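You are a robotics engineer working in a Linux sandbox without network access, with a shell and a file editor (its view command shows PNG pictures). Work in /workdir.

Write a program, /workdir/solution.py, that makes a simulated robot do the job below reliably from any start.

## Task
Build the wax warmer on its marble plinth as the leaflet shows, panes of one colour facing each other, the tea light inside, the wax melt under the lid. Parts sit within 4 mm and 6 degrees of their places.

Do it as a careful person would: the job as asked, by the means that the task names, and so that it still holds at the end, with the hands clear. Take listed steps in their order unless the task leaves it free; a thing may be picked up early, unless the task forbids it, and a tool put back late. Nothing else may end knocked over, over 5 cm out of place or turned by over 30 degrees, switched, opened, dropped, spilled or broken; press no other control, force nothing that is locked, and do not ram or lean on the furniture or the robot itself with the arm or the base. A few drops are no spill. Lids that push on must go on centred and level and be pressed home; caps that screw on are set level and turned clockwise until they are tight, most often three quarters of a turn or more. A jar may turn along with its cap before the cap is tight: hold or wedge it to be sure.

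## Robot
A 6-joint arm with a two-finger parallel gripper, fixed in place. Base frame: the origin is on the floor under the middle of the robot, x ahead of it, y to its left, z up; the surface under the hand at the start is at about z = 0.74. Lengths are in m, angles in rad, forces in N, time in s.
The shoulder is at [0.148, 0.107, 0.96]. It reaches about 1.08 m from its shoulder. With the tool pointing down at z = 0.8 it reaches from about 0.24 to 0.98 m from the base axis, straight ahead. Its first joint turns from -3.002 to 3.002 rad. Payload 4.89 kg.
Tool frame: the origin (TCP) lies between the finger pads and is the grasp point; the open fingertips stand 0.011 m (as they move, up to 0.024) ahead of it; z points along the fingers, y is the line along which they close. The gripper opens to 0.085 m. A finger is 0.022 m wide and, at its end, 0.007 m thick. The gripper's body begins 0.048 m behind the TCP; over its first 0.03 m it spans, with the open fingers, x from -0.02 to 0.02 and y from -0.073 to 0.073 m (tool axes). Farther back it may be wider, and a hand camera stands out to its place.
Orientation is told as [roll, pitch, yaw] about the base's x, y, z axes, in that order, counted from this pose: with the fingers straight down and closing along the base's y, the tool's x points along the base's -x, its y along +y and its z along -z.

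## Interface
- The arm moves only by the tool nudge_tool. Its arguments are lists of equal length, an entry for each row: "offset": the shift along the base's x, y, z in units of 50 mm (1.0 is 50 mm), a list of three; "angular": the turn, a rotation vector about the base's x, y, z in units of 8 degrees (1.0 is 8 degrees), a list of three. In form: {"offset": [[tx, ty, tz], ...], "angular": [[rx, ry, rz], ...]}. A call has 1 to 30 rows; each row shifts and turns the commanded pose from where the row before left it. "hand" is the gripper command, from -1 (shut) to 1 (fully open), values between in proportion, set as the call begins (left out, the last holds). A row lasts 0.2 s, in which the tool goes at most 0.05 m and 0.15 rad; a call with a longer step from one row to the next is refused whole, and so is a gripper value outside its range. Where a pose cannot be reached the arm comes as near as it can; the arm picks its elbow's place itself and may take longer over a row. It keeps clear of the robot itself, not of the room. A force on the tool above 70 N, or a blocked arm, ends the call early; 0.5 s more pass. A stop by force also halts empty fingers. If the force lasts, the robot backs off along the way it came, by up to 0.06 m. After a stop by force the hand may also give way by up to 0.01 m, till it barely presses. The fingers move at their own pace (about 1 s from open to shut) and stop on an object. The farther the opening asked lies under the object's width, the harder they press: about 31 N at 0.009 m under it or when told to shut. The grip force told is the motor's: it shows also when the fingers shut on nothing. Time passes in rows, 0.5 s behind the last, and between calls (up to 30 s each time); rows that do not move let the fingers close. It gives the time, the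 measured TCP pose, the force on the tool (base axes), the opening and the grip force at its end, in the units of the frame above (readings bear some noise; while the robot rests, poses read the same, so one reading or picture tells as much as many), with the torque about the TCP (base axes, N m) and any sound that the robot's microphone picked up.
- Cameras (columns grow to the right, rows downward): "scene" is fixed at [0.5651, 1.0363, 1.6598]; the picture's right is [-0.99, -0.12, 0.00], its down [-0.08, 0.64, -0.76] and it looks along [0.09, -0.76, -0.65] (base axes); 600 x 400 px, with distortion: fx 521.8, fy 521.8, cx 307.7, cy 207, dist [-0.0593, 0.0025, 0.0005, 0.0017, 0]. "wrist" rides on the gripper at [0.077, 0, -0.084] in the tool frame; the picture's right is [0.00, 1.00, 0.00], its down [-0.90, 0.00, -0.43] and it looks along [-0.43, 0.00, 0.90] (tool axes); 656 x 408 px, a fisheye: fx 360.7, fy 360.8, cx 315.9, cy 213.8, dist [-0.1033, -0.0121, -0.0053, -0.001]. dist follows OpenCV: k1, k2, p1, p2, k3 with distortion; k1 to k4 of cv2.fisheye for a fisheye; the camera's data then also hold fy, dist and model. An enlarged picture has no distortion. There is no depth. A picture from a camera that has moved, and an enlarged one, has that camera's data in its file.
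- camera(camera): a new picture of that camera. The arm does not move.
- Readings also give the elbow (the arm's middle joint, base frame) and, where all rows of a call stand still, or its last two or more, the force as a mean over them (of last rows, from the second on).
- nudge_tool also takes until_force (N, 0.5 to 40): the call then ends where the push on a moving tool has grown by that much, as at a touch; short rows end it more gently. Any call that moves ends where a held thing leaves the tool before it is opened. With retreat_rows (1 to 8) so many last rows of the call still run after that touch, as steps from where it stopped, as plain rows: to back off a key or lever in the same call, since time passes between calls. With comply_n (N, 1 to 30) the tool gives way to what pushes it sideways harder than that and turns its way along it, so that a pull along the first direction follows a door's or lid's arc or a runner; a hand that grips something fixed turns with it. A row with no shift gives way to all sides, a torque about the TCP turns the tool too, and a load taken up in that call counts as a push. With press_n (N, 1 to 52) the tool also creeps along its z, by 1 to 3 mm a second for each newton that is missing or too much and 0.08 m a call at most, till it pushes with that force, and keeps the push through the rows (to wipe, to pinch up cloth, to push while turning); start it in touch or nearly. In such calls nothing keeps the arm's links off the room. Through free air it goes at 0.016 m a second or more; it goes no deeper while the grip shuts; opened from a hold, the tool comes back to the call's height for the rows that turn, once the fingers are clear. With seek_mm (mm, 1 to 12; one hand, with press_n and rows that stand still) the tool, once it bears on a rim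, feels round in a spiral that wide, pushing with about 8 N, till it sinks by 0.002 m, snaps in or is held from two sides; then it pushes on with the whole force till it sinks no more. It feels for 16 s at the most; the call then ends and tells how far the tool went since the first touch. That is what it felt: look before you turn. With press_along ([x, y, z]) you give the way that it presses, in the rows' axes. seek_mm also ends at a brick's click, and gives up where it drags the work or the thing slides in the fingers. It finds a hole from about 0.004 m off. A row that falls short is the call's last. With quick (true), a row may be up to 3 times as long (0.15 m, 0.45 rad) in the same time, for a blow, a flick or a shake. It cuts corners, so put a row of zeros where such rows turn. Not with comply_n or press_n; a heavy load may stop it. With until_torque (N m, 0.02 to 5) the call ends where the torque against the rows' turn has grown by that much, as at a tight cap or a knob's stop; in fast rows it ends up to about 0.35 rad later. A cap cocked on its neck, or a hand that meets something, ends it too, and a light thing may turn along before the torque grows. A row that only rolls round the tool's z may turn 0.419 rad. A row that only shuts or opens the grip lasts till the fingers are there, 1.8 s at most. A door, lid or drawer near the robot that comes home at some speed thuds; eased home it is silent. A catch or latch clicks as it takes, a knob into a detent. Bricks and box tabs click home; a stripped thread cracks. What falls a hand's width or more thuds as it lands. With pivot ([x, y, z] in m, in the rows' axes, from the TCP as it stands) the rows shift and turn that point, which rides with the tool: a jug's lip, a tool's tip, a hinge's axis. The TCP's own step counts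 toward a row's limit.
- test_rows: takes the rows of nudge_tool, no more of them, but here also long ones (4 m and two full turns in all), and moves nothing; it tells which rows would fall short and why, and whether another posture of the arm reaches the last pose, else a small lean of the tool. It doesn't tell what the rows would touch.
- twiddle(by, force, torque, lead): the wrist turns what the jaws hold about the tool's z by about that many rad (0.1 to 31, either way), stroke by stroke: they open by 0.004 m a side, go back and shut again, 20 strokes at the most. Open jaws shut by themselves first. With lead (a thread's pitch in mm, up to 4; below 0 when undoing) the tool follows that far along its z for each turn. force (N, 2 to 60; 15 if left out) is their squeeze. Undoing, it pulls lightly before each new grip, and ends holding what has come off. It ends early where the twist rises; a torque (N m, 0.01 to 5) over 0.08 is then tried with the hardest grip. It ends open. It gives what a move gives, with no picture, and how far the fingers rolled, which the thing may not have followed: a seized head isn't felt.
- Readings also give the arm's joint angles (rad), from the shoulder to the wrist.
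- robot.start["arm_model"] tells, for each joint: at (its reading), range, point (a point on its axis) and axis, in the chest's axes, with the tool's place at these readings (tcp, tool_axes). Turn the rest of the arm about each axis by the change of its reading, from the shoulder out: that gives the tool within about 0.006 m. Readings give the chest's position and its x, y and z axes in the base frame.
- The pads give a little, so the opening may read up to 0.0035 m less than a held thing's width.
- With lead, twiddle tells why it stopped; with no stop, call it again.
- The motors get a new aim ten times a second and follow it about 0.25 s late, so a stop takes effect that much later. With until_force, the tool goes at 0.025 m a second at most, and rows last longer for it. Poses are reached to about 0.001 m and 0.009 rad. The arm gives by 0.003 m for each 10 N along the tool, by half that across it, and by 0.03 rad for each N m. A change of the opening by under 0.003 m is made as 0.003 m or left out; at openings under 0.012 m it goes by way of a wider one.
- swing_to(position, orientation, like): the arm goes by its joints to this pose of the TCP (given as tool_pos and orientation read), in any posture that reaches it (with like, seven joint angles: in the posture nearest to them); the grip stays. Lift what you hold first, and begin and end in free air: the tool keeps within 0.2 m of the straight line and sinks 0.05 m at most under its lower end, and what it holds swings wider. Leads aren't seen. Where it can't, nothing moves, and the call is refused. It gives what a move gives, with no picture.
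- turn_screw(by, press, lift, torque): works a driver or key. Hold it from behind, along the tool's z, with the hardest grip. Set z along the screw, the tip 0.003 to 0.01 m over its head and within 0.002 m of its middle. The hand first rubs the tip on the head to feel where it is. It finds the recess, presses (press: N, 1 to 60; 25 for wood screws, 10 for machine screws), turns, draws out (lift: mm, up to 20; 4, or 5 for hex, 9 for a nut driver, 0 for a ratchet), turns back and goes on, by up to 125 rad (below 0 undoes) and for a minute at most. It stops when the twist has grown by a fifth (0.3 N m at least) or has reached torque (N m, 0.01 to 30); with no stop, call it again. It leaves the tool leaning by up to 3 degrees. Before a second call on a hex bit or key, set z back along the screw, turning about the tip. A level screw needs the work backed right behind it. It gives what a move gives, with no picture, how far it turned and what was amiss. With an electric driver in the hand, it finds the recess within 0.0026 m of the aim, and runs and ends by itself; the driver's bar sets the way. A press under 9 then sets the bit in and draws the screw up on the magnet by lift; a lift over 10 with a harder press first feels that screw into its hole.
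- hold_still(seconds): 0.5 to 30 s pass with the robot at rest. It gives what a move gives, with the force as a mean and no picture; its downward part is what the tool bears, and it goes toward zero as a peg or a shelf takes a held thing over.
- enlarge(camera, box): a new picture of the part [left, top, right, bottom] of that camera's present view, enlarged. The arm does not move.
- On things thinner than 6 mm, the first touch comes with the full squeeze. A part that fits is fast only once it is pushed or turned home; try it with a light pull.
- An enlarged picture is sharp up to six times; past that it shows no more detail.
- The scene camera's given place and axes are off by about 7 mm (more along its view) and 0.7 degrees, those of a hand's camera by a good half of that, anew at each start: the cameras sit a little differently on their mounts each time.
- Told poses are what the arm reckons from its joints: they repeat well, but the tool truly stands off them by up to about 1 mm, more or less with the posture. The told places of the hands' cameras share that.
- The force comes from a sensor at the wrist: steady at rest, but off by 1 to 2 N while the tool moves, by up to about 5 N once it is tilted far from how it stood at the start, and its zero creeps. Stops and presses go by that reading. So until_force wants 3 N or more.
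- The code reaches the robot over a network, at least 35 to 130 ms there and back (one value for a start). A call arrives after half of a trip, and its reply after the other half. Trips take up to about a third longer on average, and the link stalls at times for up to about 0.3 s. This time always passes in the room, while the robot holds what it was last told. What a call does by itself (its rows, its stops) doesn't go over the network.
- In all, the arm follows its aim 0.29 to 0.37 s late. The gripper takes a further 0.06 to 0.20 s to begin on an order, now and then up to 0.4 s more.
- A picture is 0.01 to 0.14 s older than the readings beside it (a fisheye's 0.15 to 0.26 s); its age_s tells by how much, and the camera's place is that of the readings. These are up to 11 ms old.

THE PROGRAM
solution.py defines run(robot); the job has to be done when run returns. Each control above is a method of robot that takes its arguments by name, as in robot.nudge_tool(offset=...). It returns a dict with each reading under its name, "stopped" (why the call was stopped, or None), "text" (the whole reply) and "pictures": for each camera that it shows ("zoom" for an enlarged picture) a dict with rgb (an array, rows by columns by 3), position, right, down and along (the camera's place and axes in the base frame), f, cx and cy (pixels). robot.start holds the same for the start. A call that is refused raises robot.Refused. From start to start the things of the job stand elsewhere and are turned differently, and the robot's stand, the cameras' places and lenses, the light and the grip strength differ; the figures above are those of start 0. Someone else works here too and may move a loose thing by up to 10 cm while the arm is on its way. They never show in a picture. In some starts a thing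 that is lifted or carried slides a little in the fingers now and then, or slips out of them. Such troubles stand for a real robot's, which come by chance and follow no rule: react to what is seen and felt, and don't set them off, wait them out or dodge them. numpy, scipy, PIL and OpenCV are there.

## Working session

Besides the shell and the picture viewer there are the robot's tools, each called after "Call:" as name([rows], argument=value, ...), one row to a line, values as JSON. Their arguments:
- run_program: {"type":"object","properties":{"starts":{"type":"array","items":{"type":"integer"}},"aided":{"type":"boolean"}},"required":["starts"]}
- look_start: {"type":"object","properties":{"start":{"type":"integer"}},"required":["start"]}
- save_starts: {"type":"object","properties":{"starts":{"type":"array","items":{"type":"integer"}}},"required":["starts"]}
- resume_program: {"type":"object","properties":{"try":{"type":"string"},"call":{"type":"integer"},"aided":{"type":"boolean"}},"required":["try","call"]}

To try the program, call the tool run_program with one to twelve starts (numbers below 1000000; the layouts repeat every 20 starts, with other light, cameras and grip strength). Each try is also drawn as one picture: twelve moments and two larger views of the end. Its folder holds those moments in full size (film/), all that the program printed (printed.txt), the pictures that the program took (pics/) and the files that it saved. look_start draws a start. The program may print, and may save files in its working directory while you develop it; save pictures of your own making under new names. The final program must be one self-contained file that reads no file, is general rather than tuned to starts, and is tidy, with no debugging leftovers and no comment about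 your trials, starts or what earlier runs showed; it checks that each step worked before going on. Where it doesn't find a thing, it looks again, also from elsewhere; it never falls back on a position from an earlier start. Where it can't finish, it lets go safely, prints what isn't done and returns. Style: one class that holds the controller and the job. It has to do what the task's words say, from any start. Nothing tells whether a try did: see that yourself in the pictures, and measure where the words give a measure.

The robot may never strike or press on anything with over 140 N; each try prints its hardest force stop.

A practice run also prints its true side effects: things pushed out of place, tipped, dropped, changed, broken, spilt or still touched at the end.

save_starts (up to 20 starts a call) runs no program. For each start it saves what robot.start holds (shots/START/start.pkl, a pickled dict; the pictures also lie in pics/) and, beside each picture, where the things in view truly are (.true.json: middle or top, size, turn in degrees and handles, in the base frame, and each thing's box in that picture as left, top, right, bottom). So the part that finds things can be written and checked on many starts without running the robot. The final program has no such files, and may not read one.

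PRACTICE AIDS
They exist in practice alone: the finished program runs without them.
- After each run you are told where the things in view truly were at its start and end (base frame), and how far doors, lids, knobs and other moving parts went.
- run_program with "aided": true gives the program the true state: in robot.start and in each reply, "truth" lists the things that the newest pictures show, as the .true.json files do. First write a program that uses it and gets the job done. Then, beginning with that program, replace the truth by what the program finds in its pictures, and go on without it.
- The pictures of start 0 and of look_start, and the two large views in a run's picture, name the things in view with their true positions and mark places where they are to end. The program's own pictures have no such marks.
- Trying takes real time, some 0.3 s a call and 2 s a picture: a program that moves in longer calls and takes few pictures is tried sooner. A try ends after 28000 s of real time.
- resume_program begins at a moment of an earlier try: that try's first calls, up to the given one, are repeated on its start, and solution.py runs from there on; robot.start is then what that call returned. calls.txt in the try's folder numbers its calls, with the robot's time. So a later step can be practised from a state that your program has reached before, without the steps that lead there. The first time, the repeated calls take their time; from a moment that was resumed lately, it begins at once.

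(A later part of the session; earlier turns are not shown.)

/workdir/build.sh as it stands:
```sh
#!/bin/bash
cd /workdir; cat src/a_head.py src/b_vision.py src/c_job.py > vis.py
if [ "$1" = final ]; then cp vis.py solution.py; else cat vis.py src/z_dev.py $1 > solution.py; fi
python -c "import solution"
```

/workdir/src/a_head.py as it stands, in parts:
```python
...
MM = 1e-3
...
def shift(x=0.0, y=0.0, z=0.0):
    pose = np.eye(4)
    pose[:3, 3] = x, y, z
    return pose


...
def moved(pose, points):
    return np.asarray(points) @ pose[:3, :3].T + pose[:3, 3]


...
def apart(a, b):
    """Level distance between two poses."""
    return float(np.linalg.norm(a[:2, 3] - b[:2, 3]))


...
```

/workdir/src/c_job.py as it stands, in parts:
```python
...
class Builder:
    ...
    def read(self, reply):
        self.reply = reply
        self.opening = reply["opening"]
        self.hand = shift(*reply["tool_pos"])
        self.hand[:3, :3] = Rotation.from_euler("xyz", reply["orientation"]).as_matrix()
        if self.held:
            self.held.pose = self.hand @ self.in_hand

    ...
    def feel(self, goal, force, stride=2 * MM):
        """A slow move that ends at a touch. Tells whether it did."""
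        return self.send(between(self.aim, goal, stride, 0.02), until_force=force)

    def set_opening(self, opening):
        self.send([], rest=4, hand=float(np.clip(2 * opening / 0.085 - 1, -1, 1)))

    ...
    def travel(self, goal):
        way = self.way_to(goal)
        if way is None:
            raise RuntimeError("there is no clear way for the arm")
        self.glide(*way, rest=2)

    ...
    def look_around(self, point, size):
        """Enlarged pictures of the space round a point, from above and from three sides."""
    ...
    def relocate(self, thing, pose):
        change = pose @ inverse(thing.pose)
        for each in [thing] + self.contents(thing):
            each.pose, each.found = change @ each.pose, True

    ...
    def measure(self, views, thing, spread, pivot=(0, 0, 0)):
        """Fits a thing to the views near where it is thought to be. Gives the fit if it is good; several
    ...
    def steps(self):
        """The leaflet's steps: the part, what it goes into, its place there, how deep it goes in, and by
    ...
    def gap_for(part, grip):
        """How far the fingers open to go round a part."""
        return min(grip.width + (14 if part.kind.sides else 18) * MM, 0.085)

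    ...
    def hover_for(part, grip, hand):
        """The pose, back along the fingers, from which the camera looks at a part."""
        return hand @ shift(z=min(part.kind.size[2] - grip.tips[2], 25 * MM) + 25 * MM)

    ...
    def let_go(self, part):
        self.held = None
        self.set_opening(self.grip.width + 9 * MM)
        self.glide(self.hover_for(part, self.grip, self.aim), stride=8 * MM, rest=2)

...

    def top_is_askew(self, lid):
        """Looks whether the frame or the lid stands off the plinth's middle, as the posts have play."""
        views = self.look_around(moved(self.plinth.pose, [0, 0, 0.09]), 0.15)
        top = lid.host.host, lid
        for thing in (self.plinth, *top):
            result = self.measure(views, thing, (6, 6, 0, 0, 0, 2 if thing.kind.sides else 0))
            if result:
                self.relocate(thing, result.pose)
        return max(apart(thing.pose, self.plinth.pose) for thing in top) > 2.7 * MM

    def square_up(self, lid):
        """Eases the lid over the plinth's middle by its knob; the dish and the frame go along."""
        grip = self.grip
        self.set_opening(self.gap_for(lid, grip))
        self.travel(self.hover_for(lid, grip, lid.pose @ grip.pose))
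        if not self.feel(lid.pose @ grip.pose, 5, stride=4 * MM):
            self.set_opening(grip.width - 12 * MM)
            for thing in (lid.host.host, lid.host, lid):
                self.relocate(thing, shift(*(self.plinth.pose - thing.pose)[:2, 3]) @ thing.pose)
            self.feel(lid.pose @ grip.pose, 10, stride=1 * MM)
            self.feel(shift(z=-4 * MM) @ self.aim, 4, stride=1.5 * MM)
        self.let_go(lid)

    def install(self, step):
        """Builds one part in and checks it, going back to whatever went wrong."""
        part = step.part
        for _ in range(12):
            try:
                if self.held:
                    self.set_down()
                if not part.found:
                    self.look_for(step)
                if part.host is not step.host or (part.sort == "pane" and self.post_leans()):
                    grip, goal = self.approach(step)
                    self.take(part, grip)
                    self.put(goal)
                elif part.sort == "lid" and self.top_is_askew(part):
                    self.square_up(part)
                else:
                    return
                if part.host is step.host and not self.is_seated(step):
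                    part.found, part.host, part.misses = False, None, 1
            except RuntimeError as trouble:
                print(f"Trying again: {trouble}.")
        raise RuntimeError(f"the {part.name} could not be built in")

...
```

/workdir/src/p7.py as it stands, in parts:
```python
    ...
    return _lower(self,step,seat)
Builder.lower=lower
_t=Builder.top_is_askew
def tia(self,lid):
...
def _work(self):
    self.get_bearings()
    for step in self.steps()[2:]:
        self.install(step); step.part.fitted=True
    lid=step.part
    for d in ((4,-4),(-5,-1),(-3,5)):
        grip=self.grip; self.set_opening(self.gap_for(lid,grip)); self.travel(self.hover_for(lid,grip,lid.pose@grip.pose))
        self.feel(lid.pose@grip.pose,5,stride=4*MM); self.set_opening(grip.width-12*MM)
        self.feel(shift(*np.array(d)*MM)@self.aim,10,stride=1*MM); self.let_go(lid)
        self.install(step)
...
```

Call:
run_program(starts=[104,105,102,113], aided=true)

```text
start 104: the program ran to its end; ended at 689 s after 353 calls; force stops 0; side effects: none; picture: runs/031_start104/film.png
truly, at the start (base frame, m): marble plinth middle [0.81, 0.02, 0.754], turned 5.0 degrees; grooved post middle [0.576, 0.042, 0.81], turned -66.0 degrees; grooved post middle [0.596, -0.002, 0.81], turned -66.0 degrees; grooved post middle [0.62, 0.061, 0.81], turned -66.0 degrees; grooved post middle [0.639, 0.018, 0.81], turned -66.0 degrees; orange pane middle [0.516, -0.115, 0.792], turned -18.0 degrees; green pane middle [0.503, -0.153, 0.792], turned -18.0 degrees; orange pane middle [0.49, -0.191, 0.792], turned -18.0 degrees; green pane middle [0.478, -0.229, 0.792], turned -18.0 degrees; top frame middle [0.433, 0.326, 0.747], turned 59.0 degrees; candle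 cup middle [0.669, -0.515, 0.751], turned -96.0 degrees; cream tea light middle [0.782, -0.204, 0.747], turned -7.0 degrees; melting dish middle [0.73, -0.348, 0.753], turned -149.0 degrees; wax melt middle [0.584, -0.366, 0.749], turned -1.0 degrees; pierced lid middle [0.644, 0.238, 0.759], turned 113.0 degrees
truly, at the end (base frame, m): marble plinth middle [0.81, 0.02, 0.754], turned 5.0 degrees; grooved post middle [0.76, 0.063, 0.81], turned 5.0 degrees; grooved post middle [0.767, -0.03, 0.81], turned -85.0 degrees; grooved post middle [0.852, 0.07, 0.81], turned -85.0 degrees; grooved post middle [0.859, -0.022, 0.81], turned -85.0 degrees; orange pane middle [0.813, -0.026, 0.812], turned 4.0 degrees; green pane middle [0.763, 0.017, 0.812], turned -86.0 degrees; top frame middle [0.808, 0.021, 0.863], turned 95.0 degrees; candle cup middle [0.669, -0.515, 0.751], turned -96.0 degrees; cream tea light middle [0.782, -0.204, 0.747], turned -7.0 degrees; melting dish middle [0.809, 0.02, 0.875], turned -147.0 degrees; pierced lid middle [0.81, 0.019, 0.9], turned 120.0 degrees; leaflet middle [1.004, -0.069, 0.873], turned -88.0 degrees; post block middle [0.608, 0.03, 0.755], turned -66.0 degrees; pane stand middle [0.497, -0.172, 0.753], turned -18.0 degrees
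first lower False
before 2nd frame [0.0, 0.0, 109.0] t0 dish [0.0, 1.0, 121.0] t0 melt [-1.0, 0.0, 131.0] t0 lid [25.0, 2.0, 174.0] t1
askew False seen frame [-0.2, -0.1] lid [0.9, 0.8] | frame [0.0, 0.0, 109.0] t0 dish [0.0, 1.0, 121.0] t0 melt [-1.0, 0.0, 131.0] t0 lid [1.0, 1.0, 146.0] t0
askew True seen frame [1.9, -3.0] lid [4.1, -3.3] | frame [2.0, -3.0, 109.0] t0 dish [3.0, -3.0, 121.0] t0 melt [2.0, -3.0, 132.0] t0 lid [4.0, -3.0, 146.0] t0
askew False seen frame [1.7, -0.6] lid [-0.1, 0.1] | frame [2.0, -1.0, 109.0] t0 dish [1.0, 0.0, 121.0] t0 melt [0.0, 0.0, 131.0] t0 lid [0.0, 0.0, 146.0] t0
askew False seen frame [0.3, -0.6] lid [-1.7, -0.9] | frame [0.0, -1.0, 109.0] t0 dish [-1.0, -1.0, 121.0] t0 melt [-2.0, -1.0, 131.0] t0 lid [-2.0, -1.0, 146.0] t0
askew True seen frame [-2.4, 2.9] lid [-3.9, 4.1] | frame [-2.0, 3.0, 109.0] t0 dish [-3.0, 3.0, 121.0] t0 melt [-5.0, 3.0, 132.0] t0 lid [-4.0, 4.0, 146.0] t0
askew False seen frame [-1.9, 1.2] lid [-0.6, -0.9] | frame [-2.0, 1.0, 109.0] t0 dish [-1.0, 0.0, 121.0] t0 melt [-3.0, 0.0, 132.0] t0 lid [0.0, -1.0, 146.0] t0

start 105: the program ran to its end; ended at 725 s after 370 calls; force stops 0; side effects: none; picture: runs/031_start105/film.png
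truly, at the start (base frame, m): marble plinth middle [0.828, -0.137, 0.754], turned -87.0 degrees; grooved post middle [0.577, -0.01, 0.81], turned -77.0 degrees; grooved post middle [0.588, -0.057, 0.81], turned -77.0 degrees; grooved post middle [0.624, 0.001, 0.81], turned -77.0 degrees; grooved post middle [0.635, -0.046, 0.81], turned -77.0 degrees; orange pane middle [0.737, -0.28, 0.792], turned 29.0 degrees; green pane middle [0.756, -0.315, 0.792], turned 29.0 degrees; orange pane middle [0.776, -0.35, 0.792], turned 29.0 degrees; green pane middle [0.795, -0.385, 0.792], turned 29.0 degrees; top frame middle [0.636, 0.145, 0.747], turned -118.0 degrees; candle cup middle [0.632, -0.22, 0.751], turned -56.0 degrees; cream tea light middle [0.599, -0.377, 0.747], turned 58.0 degrees; melting dish middle [0.793, -0.492, 0.753], turned -64.0 degrees; wax melt middle [0.504, -0.586, 0.749], turned 39.0 degrees; pierced lid middle [0.564, 0.321, 0.759], turned -22.0 degrees; post block middle [0.606, -0.028, 0.755], turned -77.0 degrees
truly, at the end (base frame, m): marble plinth middle [0.828, -0.137, 0.754], turned -87.0 degrees; grooved post middle [0.778, -0.092, 0.81], turned 3.0 degrees; grooved post middle [0.784, -0.185, 0.81], turned -87.0 degrees; grooved post middle [0.87, -0.087, 0.81], turned -87.0 degrees; grooved post middle [0.876, -0.18, 0.81], turned -87.0 degrees; green pane middle [0.781, -0.138, 0.812], turned -87.0 degrees; orange pane middle [0.829, -0.182, 0.812], turned 3.0 degrees; top frame middle [0.826, -0.135, 0.863], turned -87.0 degrees; candle cup middle [0.632, -0.22, 0.751], turned -56.0 degrees; cream tea light middle [0.599, -0.377, 0.747], turned 58.0 degrees; melting dish middle [0.826, -0.136, 0.875], turned -62.0 degrees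; pierced lid middle [0.827, -0.137, 0.9], turned -17.0 degrees; pane stand middle [0.766, -0.333, 0.753], turned 29.0 degrees; leaflet middle [1.081, -0.113, 0.873], turned -99.0 degrees; post block middle [0.606, -0.028, 0.755], turned -77.0 degrees
first lower False
before 2nd frame [0.0, -1.0, 109.0] t0 dish [-1.0, -1.0, 121.0] t0 melt [-2.0, -2.0, 131.0] t0 lid [24.0, 0.0, 175.0] t1
askew False seen frame [0.5, -0.9] lid [-0.3, -1.6] | frame [0.0, -1.0, 109.0] t0 dish [-1.0, -1.0, 121.0] t0 melt [-2.0, -2.0, 131.0] t0 lid [-1.0, -1.0, 146.0] t0
askew True seen frame [2.1, -2.5] lid [3.2, -4.8] | frame [1.0, -2.0, 109.0] t0 dish [2.0, -4.0, 121.0] t0 melt [0.0, -4.0, 132.0] t0 lid [2.0, -5.0, 146.0] t0
askew False seen frame [0.3, -1.2] lid [0.4, 1.0] | frame [0.0, -1.0, 109.0] t0 dish [0.0, 0.0, 121.0] t0 melt [-2.0, -1.0, 131.0] t0 lid [-1.0, 1.0, 146.0] t0
askew True seen frame [-1.7, 0.4] lid [-3.9, 0.8] | frame [-3.0, 1.0, 109.0] t0 dish [-4.0, 1.0, 121.0] t0 melt [-5.0, 0.0, 132.0] t0 lid [-5.0, 1.0, 146.0] t0
askew False seen frame [0.1, 0.4] lid [-0.9, 1.1] | frame [0.0, 1.0, 109.0] t0 dish [-2.0, 1.0, 121.0] t0 melt [-3.0, 0.0, 132.0] t0 lid [-2.0, 2.0, 146.0] t0
askew True seen frame [-2.5, 3.4] lid [-3.6, 5.3] | frame [-3.0, 4.0, 109.0] t0 dish [-4.0, 5.0, 121.0] t0 melt [-5.0, 4.0, 132.0] t0 lid [-4.0, 6.0, 146.0] t0
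askew False seen frame [-1.5, 1.7] lid [0.3, -0.2] | frame [-2.0, 2.0, 109.0] t0 dish [-2.0, 1.0, 121.0] t0 melt [-3.0, 0.0, 132.0] t0 lid [-1.0, 0.0, 146.0] t0

start 102: the program ran to its end; ended at 775 s after 383 calls; force stops 0; side effects: none; picture: runs/031_start102/film.png
truly, at the start (base frame, m): marble plinth middle [0.712, -0.002, 0.754], turned 64.0 degrees; grooved post middle [0.694, 0.181, 0.81], turned -67.0 degrees; grooved post middle [0.712, 0.137, 0.81], turned -67.0 degrees; grooved post middle [0.738, 0.2, 0.81], turned -67.0 degrees; grooved post middle [0.756, 0.156, 0.81], turned -67.0 degrees; orange pane middle [0.552, -0.032, 0.792], turned -14.0 degrees; green pane middle [0.542, -0.071, 0.792], turned -14.0 degrees; orange pane middle [0.532, -0.109, 0.792], turned -14.0 degrees; green pane middle [0.522, -0.148, 0.792], turned -14.0 degrees; top frame middle [0.617, 0.419, 0.747], turned 147.0 degrees; candle cup middle [0.795, -0.245, 0.751], turned -142.0 degrees; cream tea light middle [0.451, -0.468, 0.747], turned 126.0 degrees; melting dish middle [0.665, -0.509, 0.753], turned 13.0 degrees; wax melt middle [0.666, -0.297, 0.749], turned -19.0 degrees; pierced lid middle [0.477, 0.123, 0.759], turned 146.0 degrees
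truly, at the end (base frame, m): marble plinth middle [0.712, -0.002, 0.754], turned 64.0 degrees; grooved post middle [0.69, 0.06, 0.81], turned -26.0 degrees; grooved post middle [0.65, -0.022, 0.81], turned -116.0 degrees; grooved post middle [0.773, 0.021, 0.81], turned -115.0 degrees; grooved post middle [0.734, -0.062, 0.81], turned -115.0 degrees; orange pane middle [0.691, -0.042, 0.812], turned -25.0 degrees; top frame middle [0.711, 0.001, 0.863], turned 155.0 degrees; candle cup middle [0.795, -0.245, 0.751], turned -142.0 degrees; cream tea light middle [0.451, -0.468, 0.747], turned 126.0 degrees; melting dish middle [0.711, 0.0, 0.875], turned 12.0 degrees; pierced lid middle [0.711, -0.001, 0.9], turned 150.0 degrees; pane stand middle [0.537, -0.09, 0.753], turned -14.0 degrees; post block middle [0.725, 0.169, 0.755], turned -67.0 degrees; leaflet middle [0.996, -0.084, 0.873], turned -79.0 degrees
Trying again: the melting dish is not where it was.
first lower False
before 2nd frame [0.0, 0.0, 109.0] t0 dish [0.0, 0.0, 121.0] t0 melt [0.0, 0.0, 131.0] t0 lid [24.0, 3.0, 174.0] t0
askew False seen frame [0.1, -0.0] lid [0.7, 0.0] | frame [0.0, 0.0, 109.0] t0 dish [0.0, 0.0, 121.0] t0 melt [0.0, 0.0, 131.0] t0 lid [0.0, 1.0, 146.0] t0
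askew True seen frame [0.5, -0.3] lid [2.2, -1.7] | frame [0.0, 0.0, 109.0] t0 dish [1.0, 0.0, 121.0] t0 melt [1.0, 0.0, 131.0] t0 lid [1.0, -1.0, 146.0] t0
askew False seen frame [-0.1, 0.1] lid [0.6, 1.8] | frame [-1.0, 1.0, 109.0] t0 dish [0.0, 1.0, 121.0] t0 melt [0.0, 1.0, 131.0] t0 lid [0.0, 2.0, 146.0] t0
askew False seen frame [-0.1, -0.4] lid [-1.9, -0.2] | frame [-1.0, 0.0, 109.0] t0 dish [-2.0, 0.0, 121.0] t0 melt [-2.0, 0.0, 131.0] t0 lid [-3.0, 0.0, 146.0] t0
askew True seen frame [-1.9, 2.7] lid [-3.1, 4.5] | frame [-3.0, 3.0, 109.0] t0 dish [-3.0, 4.0, 121.0] t0 melt [-4.0, 4.0, 132.0] t0 lid [-4.0, 5.0, 146.0] t0
askew True seen frame [-0.1, 2.8] lid [-0.1, 2.4] | frame [-1.0, 3.0, 109.0] t0 dish [-1.0, 4.0, 121.0] t0 melt [-1.0, 4.0, 132.0] t0 lid [-1.0, 3.0, 146.0] t0
askew False seen frame [0.2, 2.3] lid [0.1, 0.5] | frame [-1.0, 3.0, 109.0] t0 dish [-1.0, 2.0, 121.0] t0 melt [-1.0, 2.0, 132.0] t0 lid [-1.0, 1.0, 146.0] t0

start 113: the program ran to its end; ended at 810 s after 399 calls; force stops 0; side effects: none; picture: runs/031_start113/film.png
truly, at the start (base frame, m): marble plinth middle [0.745, -0.106, 0.754], turned 91.0 degrees; grooved post middle [0.535, -0.01, 0.81], turned -83.0 degrees; grooved post middle [0.541, -0.058, 0.81], turned -83.0 degrees; grooved post middle [0.583, -0.004, 0.81], turned -83.0 degrees; grooved post middle [0.588, -0.052, 0.81], turned -83.0 degrees; orange pane middle [0.614, -0.238, 0.792], turned 14.0 degrees; green pane middle [0.624, -0.276, 0.792], turned 14.0 degrees; orange pane middle [0.633, -0.315, 0.792], turned 14.0 degrees; green pane middle [0.643, -0.354, 0.792], turned 14.0 degrees; top frame middle [0.691, 0.184, 0.747], turned -41.0 degrees; candle cup middle [0.748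, -0.252, 0.751], turned 137.0 degrees; cream tea light middle [0.594, -0.146, 0.747], turned 8.0 degrees; melting dish middle [0.423, -0.435, 0.753], turned -18.0 degrees; wax melt middle [0.851, -0.448, 0.749], turned -26.0 degrees; pierced lid middle [0.453, 0.325, 0.759], turned 25.0 degrees; pane stand middle [0.629, -0.296, 0.753], turned 14.0 degrees
truly, at the end (base frame, m): marble plinth middle [0.745, -0.106, 0.754], turned 91.0 degrees; grooved post middle [0.697, -0.06, 0.81], turned 1.0 degrees; grooved post middle [0.699, -0.152, 0.81], turned -89.0 degrees; grooved post middle [0.789, -0.058, 0.81], turned -89.0 degrees; grooved post middle [0.791, -0.151, 0.81], turned -89.0 degrees; orange pane middle [0.744, -0.151, 0.812], turned 1.0 degrees; green pane middle [0.697, -0.105, 0.812], turned -89.0 degrees; top frame middle [0.743, -0.104, 0.863], turned 1.0 degrees; candle cup middle [0.748, -0.252, 0.751], turned 137.0 degrees; cream tea light middle [0.594, -0.146, 0.747], turned 8.0 degrees; melting dish middle [0.743, -0.104, 0.875], turned -19.0 degrees; pierced lid middle [0.744, -0.105, 0.9], turned 26.0 degrees; pane stand middle [0.629, -0.296, 0.753], turned 14.0 degrees; post block middle [0.562, -0.031, 0.755], turned -83.0 degrees; leaflet middle [1.017, -0.035, 0.873], turned -90.0 degrees
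first lower False
before 2nd frame [0.0, 1.0, 109.0] t0 dish [0.0, 1.0, 121.0] t0 melt [-2.0, 1.0, 131.0] t0 lid [24.0, 1.0, 174.0] t0
askew False seen frame [0.2, 0.7] lid [0.4, 0.8] | frame [0.0, 1.0, 109.0] t0 dish [0.0, 1.0, 121.0] t0 melt [-2.0, 1.0, 131.0] t0 lid [0.0, 1.0, 146.0] t0
askew True seen frame [0.7, -0.3] lid [2.9, -1.9] | frame [0.0, 0.0, 109.0] t0 dish [1.0, -1.0, 121.0] t0 melt [0.0, 0.0, 131.0] t0 lid [2.0, -2.0, 146.0] t0
askew False seen frame [0.3, 0.0] lid [-0.4, 2.0] | frame [0.0, 0.0, 109.0] t0 dish [0.0, 1.0, 121.0] t0 melt [-2.0, 2.0, 131.0] t0 lid [-1.0, 2.0, 146.0] t0
askew True seen frame [-2.7, 1.1] lid [-4.9, 1.9] | frame [-3.0, 1.0, 109.0] t0 dish [-4.0, 2.0, 121.0] t0 melt [-6.0, 2.0, 132.0] t0 lid [-6.0, 2.0, 146.0] t0
askew False seen frame [-1.5, 1.1] lid [-0.0, 1.4] | frame [-2.0, 1.0, 109.0] t0 dish [-2.0, 2.0, 121.0] t0 melt [-4.0, 2.0, 132.0] t0 lid [-1.0, 1.0, 146.0] t0
askew True seen frame [-2.5, 3.4] lid [-3.0, 5.8] | frame [-3.0, 3.0, 109.0] t0 dish [-3.0, 4.0, 121.0] t0 melt [-5.0, 5.0, 132.0] t0 lid [-4.0, 6.0, 146.0] t0
askew True seen frame [-2.3, 2.0] lid [-0.3, 1.8] | frame [-3.0, 2.0, 109.0] t0 dish [-2.0, 2.0, 121.0] t0 melt [-4.0, 3.0, 132.0] t0 lid [-1.0, 2.0, 146.0] t0
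askew True seen frame [-2.0, 2.0] lid [-0.1, 1.6] | frame [-3.0, 2.0, 109.0] t0 dish [-2.0, 2.0, 121.0] t0 melt [-4.0, 3.0, 132.0] t0 lid [-1.0, 2.0, 146.0] t0
askew False seen frame [-1.7, 1.8] lid [-0.1, 0.6] | frame [-2.0, 2.0, 109.0] t0 dish [-2.0, 2.0, 121.0] t0 melt [-3.0, 3.0, 132.0] t0 lid [-1.0, 1.0, 146.0] t0
```

```bash
cd /workdir && python - <<'E'
p='src/c_job.py'; s=open(p).read()
a=s.index('    def top_is_askew'); b=s.index('    def install')
s=s[:a]+'''    def top_is_askew(self, lid):
        """Looks whether the frame or the lid stands off the plinth's middle, as the posts have play."""
        views = self.look_around(moved(self.plinth.pose, [0, 0, 0.09]), 0.15)
        frame = lid.host.host
        for thing in (self.plinth, frame, lid):
            result = self.measure(views, thing, (6, 6, 0, 0, 0, 2 if thing.kind.sides else 0))
            if result:
                self.relocate(thing, result.pose)
        return max(apart(frame.pose, self.plinth.pose), apart(lid.pose, self.plinth.pose)) > 2.5 * MM

    def square_up(self, lid):
        """Eases the lid over the plinth's middle by its knob. It first goes a little beyond, since the
        dish and the frame follow only once their play is taken up."""
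        grip, frame = self.grip, lid.host.host
        self.set_opening(self.gap_for(lid, grip))
        self.travel(self.hover_for(lid, grip, lid.pose @ grip.pose))
        if not self.feel(lid.pose @ grip.pose, 5, stride=4 * MM):
            self.set_opening(grip.width - 12 * MM)
            beyond = shift(*0.6 * (self.plinth.pose - frame.pose)[:2, 3])
            for thing in (frame, lid.host, lid):
                self.relocate(thing, shift(*(self.plinth.pose - thing.pose)[:2, 3]) @ thing.pose)
            for goal in (beyond @ lid.pose, lid.pose):
                self.feel(goal @ grip.pose, 10, stride=1 * MM)
            self.feel(shift(z=-4 * MM) @ self.aim, 4, stride=1.5 * MM)
        self.let_go(lid)

'''+s[b:]
open(p,'w').write(s)
p='src/p7.py'; s=open(p).read()
s=s.replace("Builder.lower=lower\n","").replace("for d in ((4,-4),(-5,-1),(-3,5)):","for d in ((5,-5),(-6,-3),(-3,5),(5,4)):").replace("self.steps()[2:]","self.steps()[2:12]+self.steps()[13:]")
open(p,'w').write(s)
E
./build.sh src/p7.py
```

```text
(no output)
```

Call:
run_program(starts=[113,102,101], aided=true)

```text
start 113: the program ran to its end; ended at 735 s after 358 calls; force stops 0; side effects: none; picture: runs/032_start113/film.png
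truly, at the start (base frame, m): marble plinth middle [0.745, -0.106, 0.754], turned 91.0 degrees; grooved post middle [0.535, -0.01, 0.81], turned -83.0 degrees; grooved post middle [0.541, -0.058, 0.81], turned -83.0 degrees; grooved post middle [0.583, -0.004, 0.81], turned -83.0 degrees; grooved post middle [0.588, -0.052, 0.81], turned -83.0 degrees; orange pane middle [0.614, -0.238, 0.792], turned 14.0 degrees; green pane middle [0.624, -0.276, 0.792], turned 14.0 degrees; orange pane middle [0.633, -0.315, 0.792], turned 14.0 degrees; green pane middle [0.643, -0.354, 0.792], turned 14.0 degrees; top frame middle [0.691, 0.184, 0.747], turned -41.0 degrees; candle cup middle [0.748, -0.252, 0.751], turned 137.0 degrees; cream tea light middle [0.594, -0.146, 0.747], turned 8.0 degrees; melting dish middle [0.423, -0.435, 0.753], turned -18.0 degrees; wax melt middle [0.851, -0.448, 0.749], turned -26.0 degrees; pierced lid middle [0.453, 0.325, 0.759], turned 25.0 degrees; pane stand middle [0.629, -0.296, 0.753], turned 14.0 degrees
truly, at the end (base frame, m): marble plinth middle [0.745, -0.106, 0.754], turned 91.0 degrees; grooved post middle [0.698, -0.06, 0.81], turned 1.0 degrees; grooved post middle [0.699, -0.153, 0.81], turned -89.0 degrees; grooved post middle [0.79, -0.058, 0.81], turned -89.0 degrees; grooved post middle [0.791, -0.151, 0.81], turned -89.0 degrees; orange pane middle [0.746, -0.152, 0.812], turned 1.0 degrees; green pane middle [0.698, -0.105, 0.812], turned -89.0 degrees; top frame middle [0.744, -0.105, 0.863], turned 1.0 degrees; candle cup middle [0.748, -0.252, 0.751], turned 137.0 degrees; cream tea light middle [0.594, -0.146, 0.747], turned 8.0 degrees; melting dish middle [0.743, -0.105, 0.875], turned -20.0 degrees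; wax melt middle [0.851, -0.448, 0.749], turned -26.0 degrees; pierced lid middle [0.744, -0.104, 0.9], turned 26.0 degrees; pane stand middle [0.629, -0.296, 0.753], turned 14.0 degrees; post block middle [0.562, -0.031, 0.755], turned -83.0 degrees; leaflet middle [1.017, -0.035, 0.873], turned -90.0 degrees
askew False seen frame [0.2, 0.0] lid [-0.0, -0.6] | frame [0.0, 0.0, 109.0] t0 dish [0.0, 0.0, 121.0] t0 lid [-1.0, -1.0, 146.0] t0
askew True seen frame [2.4, -2.3] lid [4.0, -4.5] | frame [2.0, -2.0, 109.0] t0 dish [3.0, -3.0, 121.0] t0 lid [3.0, -4.0, 146.0] t0
askew False seen frame [0.0, -0.0] lid [-0.6, 1.1] | frame [0.0, 0.0, 109.0] t0 dish [-1.0, 0.0, 121.0] t0 lid [-1.0, 1.0, 146.0] t0
askew False seen frame [-0.0, -0.8] lid [-2.2, -1.1] | frame [-1.0, -1.0, 109.0] t0 dish [-2.0, -1.0, 121.0] t0 lid [-3.0, -1.0, 146.0] t0
askew True seen frame [-2.9, 3.3] lid [-4.6, 5.0] | frame [-3.0, 3.0, 109.0] t0 dish [-4.0, 4.0, 121.0] t0 lid [-5.0, 5.0, 146.0] t0
askew False seen frame [-0.2, -0.3] lid [0.0, -0.2] | frame [-1.0, 0.0, 109.0] t0 dish [0.0, -1.0, 121.0] t0 lid [-1.0, 0.0, 146.0] t0
askew True seen frame [2.8, 3.3] lid [4.5, 5.1] | frame [2.0, 3.0, 109.0] t0 dish [3.0, 4.0, 121.0] t0 lid [4.0, 5.0, 146.0] t0
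askew False seen frame [0.1, 1.0] lid [-0.0, 1.6] | frame [-1.0, 1.0, 109.0] t0 dish [-2.0, 1.0, 121.0] t0 lid [-1.0, 2.0, 146.0] t0

start 102: the program ran to its end; ended at 776 s after 385 calls; force stops 0; side effects: none; picture: runs/032_start102/film.png
truly, at the start (base frame, m): marble plinth middle [0.712, -0.002, 0.754], turned 64.0 degrees; grooved post middle [0.694, 0.181, 0.81], turned -67.0 degrees; grooved post middle [0.712, 0.137, 0.81], turned -67.0 degrees; grooved post middle [0.738, 0.2, 0.81], turned -67.0 degrees; grooved post middle [0.756, 0.156, 0.81], turned -67.0 degrees; orange pane middle [0.552, -0.032, 0.792], turned -14.0 degrees; green pane middle [0.542, -0.071, 0.792], turned -14.0 degrees; orange pane middle [0.532, -0.109, 0.792], turned -14.0 degrees; green pane middle [0.522, -0.148, 0.792], turned -14.0 degrees; top frame middle [0.617, 0.419, 0.747], turned 147.0 degrees; candle cup middle [0.795, -0.245, 0.751], turned -142.0 degrees; cream tea light middle [0.451, -0.468, 0.747], turned 126.0 degrees; melting dish middle [0.665, -0.509, 0.753], turned 13.0 degrees; wax melt middle [0.666, -0.297, 0.749], turned -19.0 degrees; pierced lid middle [0.477, 0.123, 0.759], turned 146.0 degrees
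truly, at the end (base frame, m): marble plinth middle [0.712, -0.002, 0.754], turned 64.0 degrees; grooved post middle [0.69, 0.06, 0.81], turned -26.0 degrees; grooved post middle [0.65, -0.024, 0.81], turned -115.0 degrees; grooved post middle [0.773, 0.02, 0.81], turned -116.0 degrees; grooved post middle [0.733, -0.063, 0.81], turned -116.0 degrees; orange pane middle [0.691, -0.043, 0.812], turned -26.0 degrees; top frame middle [0.712, -0.002, 0.863], turned 154.0 degrees; candle cup middle [0.795, -0.245, 0.751], turned -142.0 degrees; cream tea light middle [0.451, -0.468, 0.747], turned 126.0 degrees; melting dish middle [0.711, -0.002, 0.875], turned -1.0 degrees; wax melt middle [0.666, -0.297, 0.749], turned -19.0 degrees; pierced lid middle [0.711, -0.002, 0.9], turned 152.0 degrees; pane stand middle [0.537, -0.09, 0.753], turned -14.0 degrees; post block middle [0.725, 0.169, 0.755], turned -67.0 degrees; leaflet middle [0.996, -0.084, 0.873], turned -79.0 degrees
askew False seen frame [-0.2, -0.4] lid [-0.4, 0.1] | frame [-1.0, 0.0, 109.0] t0 dish [-1.0, 0.0, 121.0] t0 lid [-1.0, 1.0, 146.0] t0
askew True seen frame [0.1, -0.7] lid [1.6, -2.5] | frame [-1.0, 0.0, 109.0] t0 dish [0.0, -1.0, 121.0] t0 lid [1.0, -2.0, 146.0] t0
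askew False seen frame [-0.6, 0.1] lid [-0.2, 2.1] | frame [-1.0, 0.0, 109.0] t0 dish [-1.0, 2.0, 121.0] t0 lid [-1.0, 3.0, 146.0] t0
askew True seen frame [-3.7, -0.8] lid [-5.7, -0.7] | frame [-5.0, -1.0, 109.0] t0 dish [-6.0, 0.0, 121.0] t0 lid [-7.0, 0.0, 146.0] t0
askew False seen frame [0.7, -0.8] lid [0.8, 0.2] | frame [0.0, 0.0, 109.0] t0 dish [0.0, 1.0, 121.0] t0 lid [0.0, 1.0, 146.0] t0
askew True seen frame [-1.9, 3.4] lid [-1.7, 5.4] | frame [-2.0, 4.0, 109.0] t0 dish [-2.0, 5.0, 121.0] t0 lid [-3.0, 6.0, 146.0] t0
askew False seen frame [0.8, 0.5] lid [0.7, 0.0] | frame [0.0, 1.0, 109.0] t0 dish [0.0, 0.0, 121.0] t0 lid [0.0, 1.0, 146.0] t0
askew True seen frame [2.2, 2.6] lid [3.5, 4.4] | frame [2.0, 3.0, 109.0] t0 dish [2.0, 4.0, 121.0] t0 lid [3.0, 5.0, 146.0] t0
askew False seen frame [0.8, -0.2] lid [-0.5, -0.1] | frame [0.0, 0.0, 109.0] t0 dish [-1.0, 0.0, 121.0] t0 lid [-1.0, 0.0, 146.0] t0

start 101: the program ran to its end; ended at 799 s after 403 calls; force stops 0; side effects: none; picture: runs/032_start101/film.png
truly, at the start (base frame, m): marble plinth middle [0.811, -0.029, 0.754], turned 96.0 degrees; grooved post middle [0.548, 0.081, 0.81], turned -73.0 degrees; grooved post middle [0.562, 0.035, 0.81], turned -73.0 degrees; grooved post middle [0.594, 0.095, 0.81], turned -73.0 degrees; grooved post middle [0.608, 0.049, 0.81], turned -73.0 degrees; orange pane middle [0.73, -0.19, 0.792], turned -12.0 degrees; green pane middle [0.722, -0.229, 0.792], turned -12.0 degrees; orange pane middle [0.714, -0.268, 0.792], turned -12.0 degrees; green pane middle [0.706, -0.308, 0.792], turned -12.0 degrees; top frame middle [0.639, 0.272, 0.747], turned 36.0 degrees; candle cup middle [0.579, -0.062, 0.751], turned -78.0 degrees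; cream tea light middle [0.547, -0.301, 0.747], turned -10.0 degrees; melting dish middle [0.443, -0.107, 0.753], turned -3.0 degrees; wax melt middle [0.714, -0.456, 0.749], turned -170.0 degrees; pierced lid middle [0.61, 0.458, 0.759], turned -76.0 degrees; post block middle [0.578, 0.065, 0.755], turned -73.0 degrees
truly, at the end (base frame, m): marble plinth middle [0.811, -0.029, 0.754], turned 96.0 degrees; grooved post middle [0.76, 0.013, 0.81], turned 6.0 degrees; grooved post middle [0.77, -0.079, 0.81], turned -84.0 degrees; grooved post middle [0.851, 0.023, 0.81], turned -84.0 degrees; grooved post middle [0.862, -0.07, 0.81], turned -85.0 degrees; orange pane middle [0.817, -0.074, 0.812], turned 6.0 degrees; green pane middle [0.765, -0.032, 0.812], turned -84.0 degrees; top frame middle [0.811, -0.028, 0.863], turned 6.0 degrees; candle cup middle [0.579, -0.062, 0.751], turned -78.0 degrees; cream tea light middle [0.547, -0.301, 0.747], turned -10.0 degrees; melting dish middle [0.81, -0.029, 0.875], turned 1.0 degrees; wax melt middle [0.714, -0.456, 0.749], turned -170.0 degrees; pierced lid middle [0.81, -0.028, 0.9], turned -67.0 degrees; pane stand middle [0.718, -0.249, 0.753], turned -12.0 degrees; leaflet middle [1.079, -0.078, 0.873], turned -89.0 degrees; post block middle [0.578, 0.065, 0.755], turned -73.0 degrees
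Trying again: the top frame has left the fingers.
askew False seen frame [-0.1, 0.6] lid [1.0, 0.3] | frame [-1.0, 1.0, 109.0] t0 dish [0.0, 1.0, 121.0] t0 lid [0.0, 1.0, 146.0] t0
askew True seen frame [3.1, -1.7] lid [5.1, -3.1] | frame [3.0, -1.0, 109.0] t0 dish [4.0, -2.0, 121.0] t0 lid [5.0, -2.0, 146.0] t0
askew False seen frame [-0.8, -0.2] lid [-0.7, -0.0] | frame [-1.0, 0.0, 109.0] t0 dish [-2.0, 1.0, 121.0] t0 lid [-1.0, 1.0, 146.0] t0
askew True seen frame [-0.1, -0.6] lid [-2.1, -1.9] | frame [0.0, 0.0, 109.0] t0 dish [-1.0, -1.0, 121.0] t0 lid [-2.0, -1.0, 146.0] t0
askew False seen frame [-0.1, -0.7] lid [-0.5, 0.9] | frame [0.0, 0.0, 109.0] t0 dish [-1.0, 0.0, 121.0] t0 lid [-1.0, 2.0, 146.0] t0
askew True seen frame [-1.8, 1.1] lid [-1.4, 2.9] | frame [-2.0, 2.0, 109.0] t0 dish [-2.0, 2.0, 121.0] t0 lid [-2.0, 4.0, 146.0] t0
askew False seen frame [-1.5, 0.9] lid [-0.2, 2.1] | frame [-2.0, 1.0, 109.0] t0 dish [-1.0, 2.0, 121.0] t0 lid [-1.0, 3.0, 146.0] t0
askew True seen frame [1.9, 3.5] lid [3.3, 5.5] | frame [2.0, 4.0, 109.0] t0 dish [2.0, 5.0, 121.0] t0 lid [3.0, 6.0, 146.0] t0
askew False seen frame [0.1, 0.4] lid [-0.4, 0.2] | frame [0.0, 1.0, 109.0] t0 dish [-1.0, 0.0, 121.0] t0 lid [-1.0, 1.0, 146.0] t0
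```

```bash
cd /workdir && cp -r src old/src_033 && ./build.sh && awk 'length>120' vis.py | head
```

```text
(no output)
```

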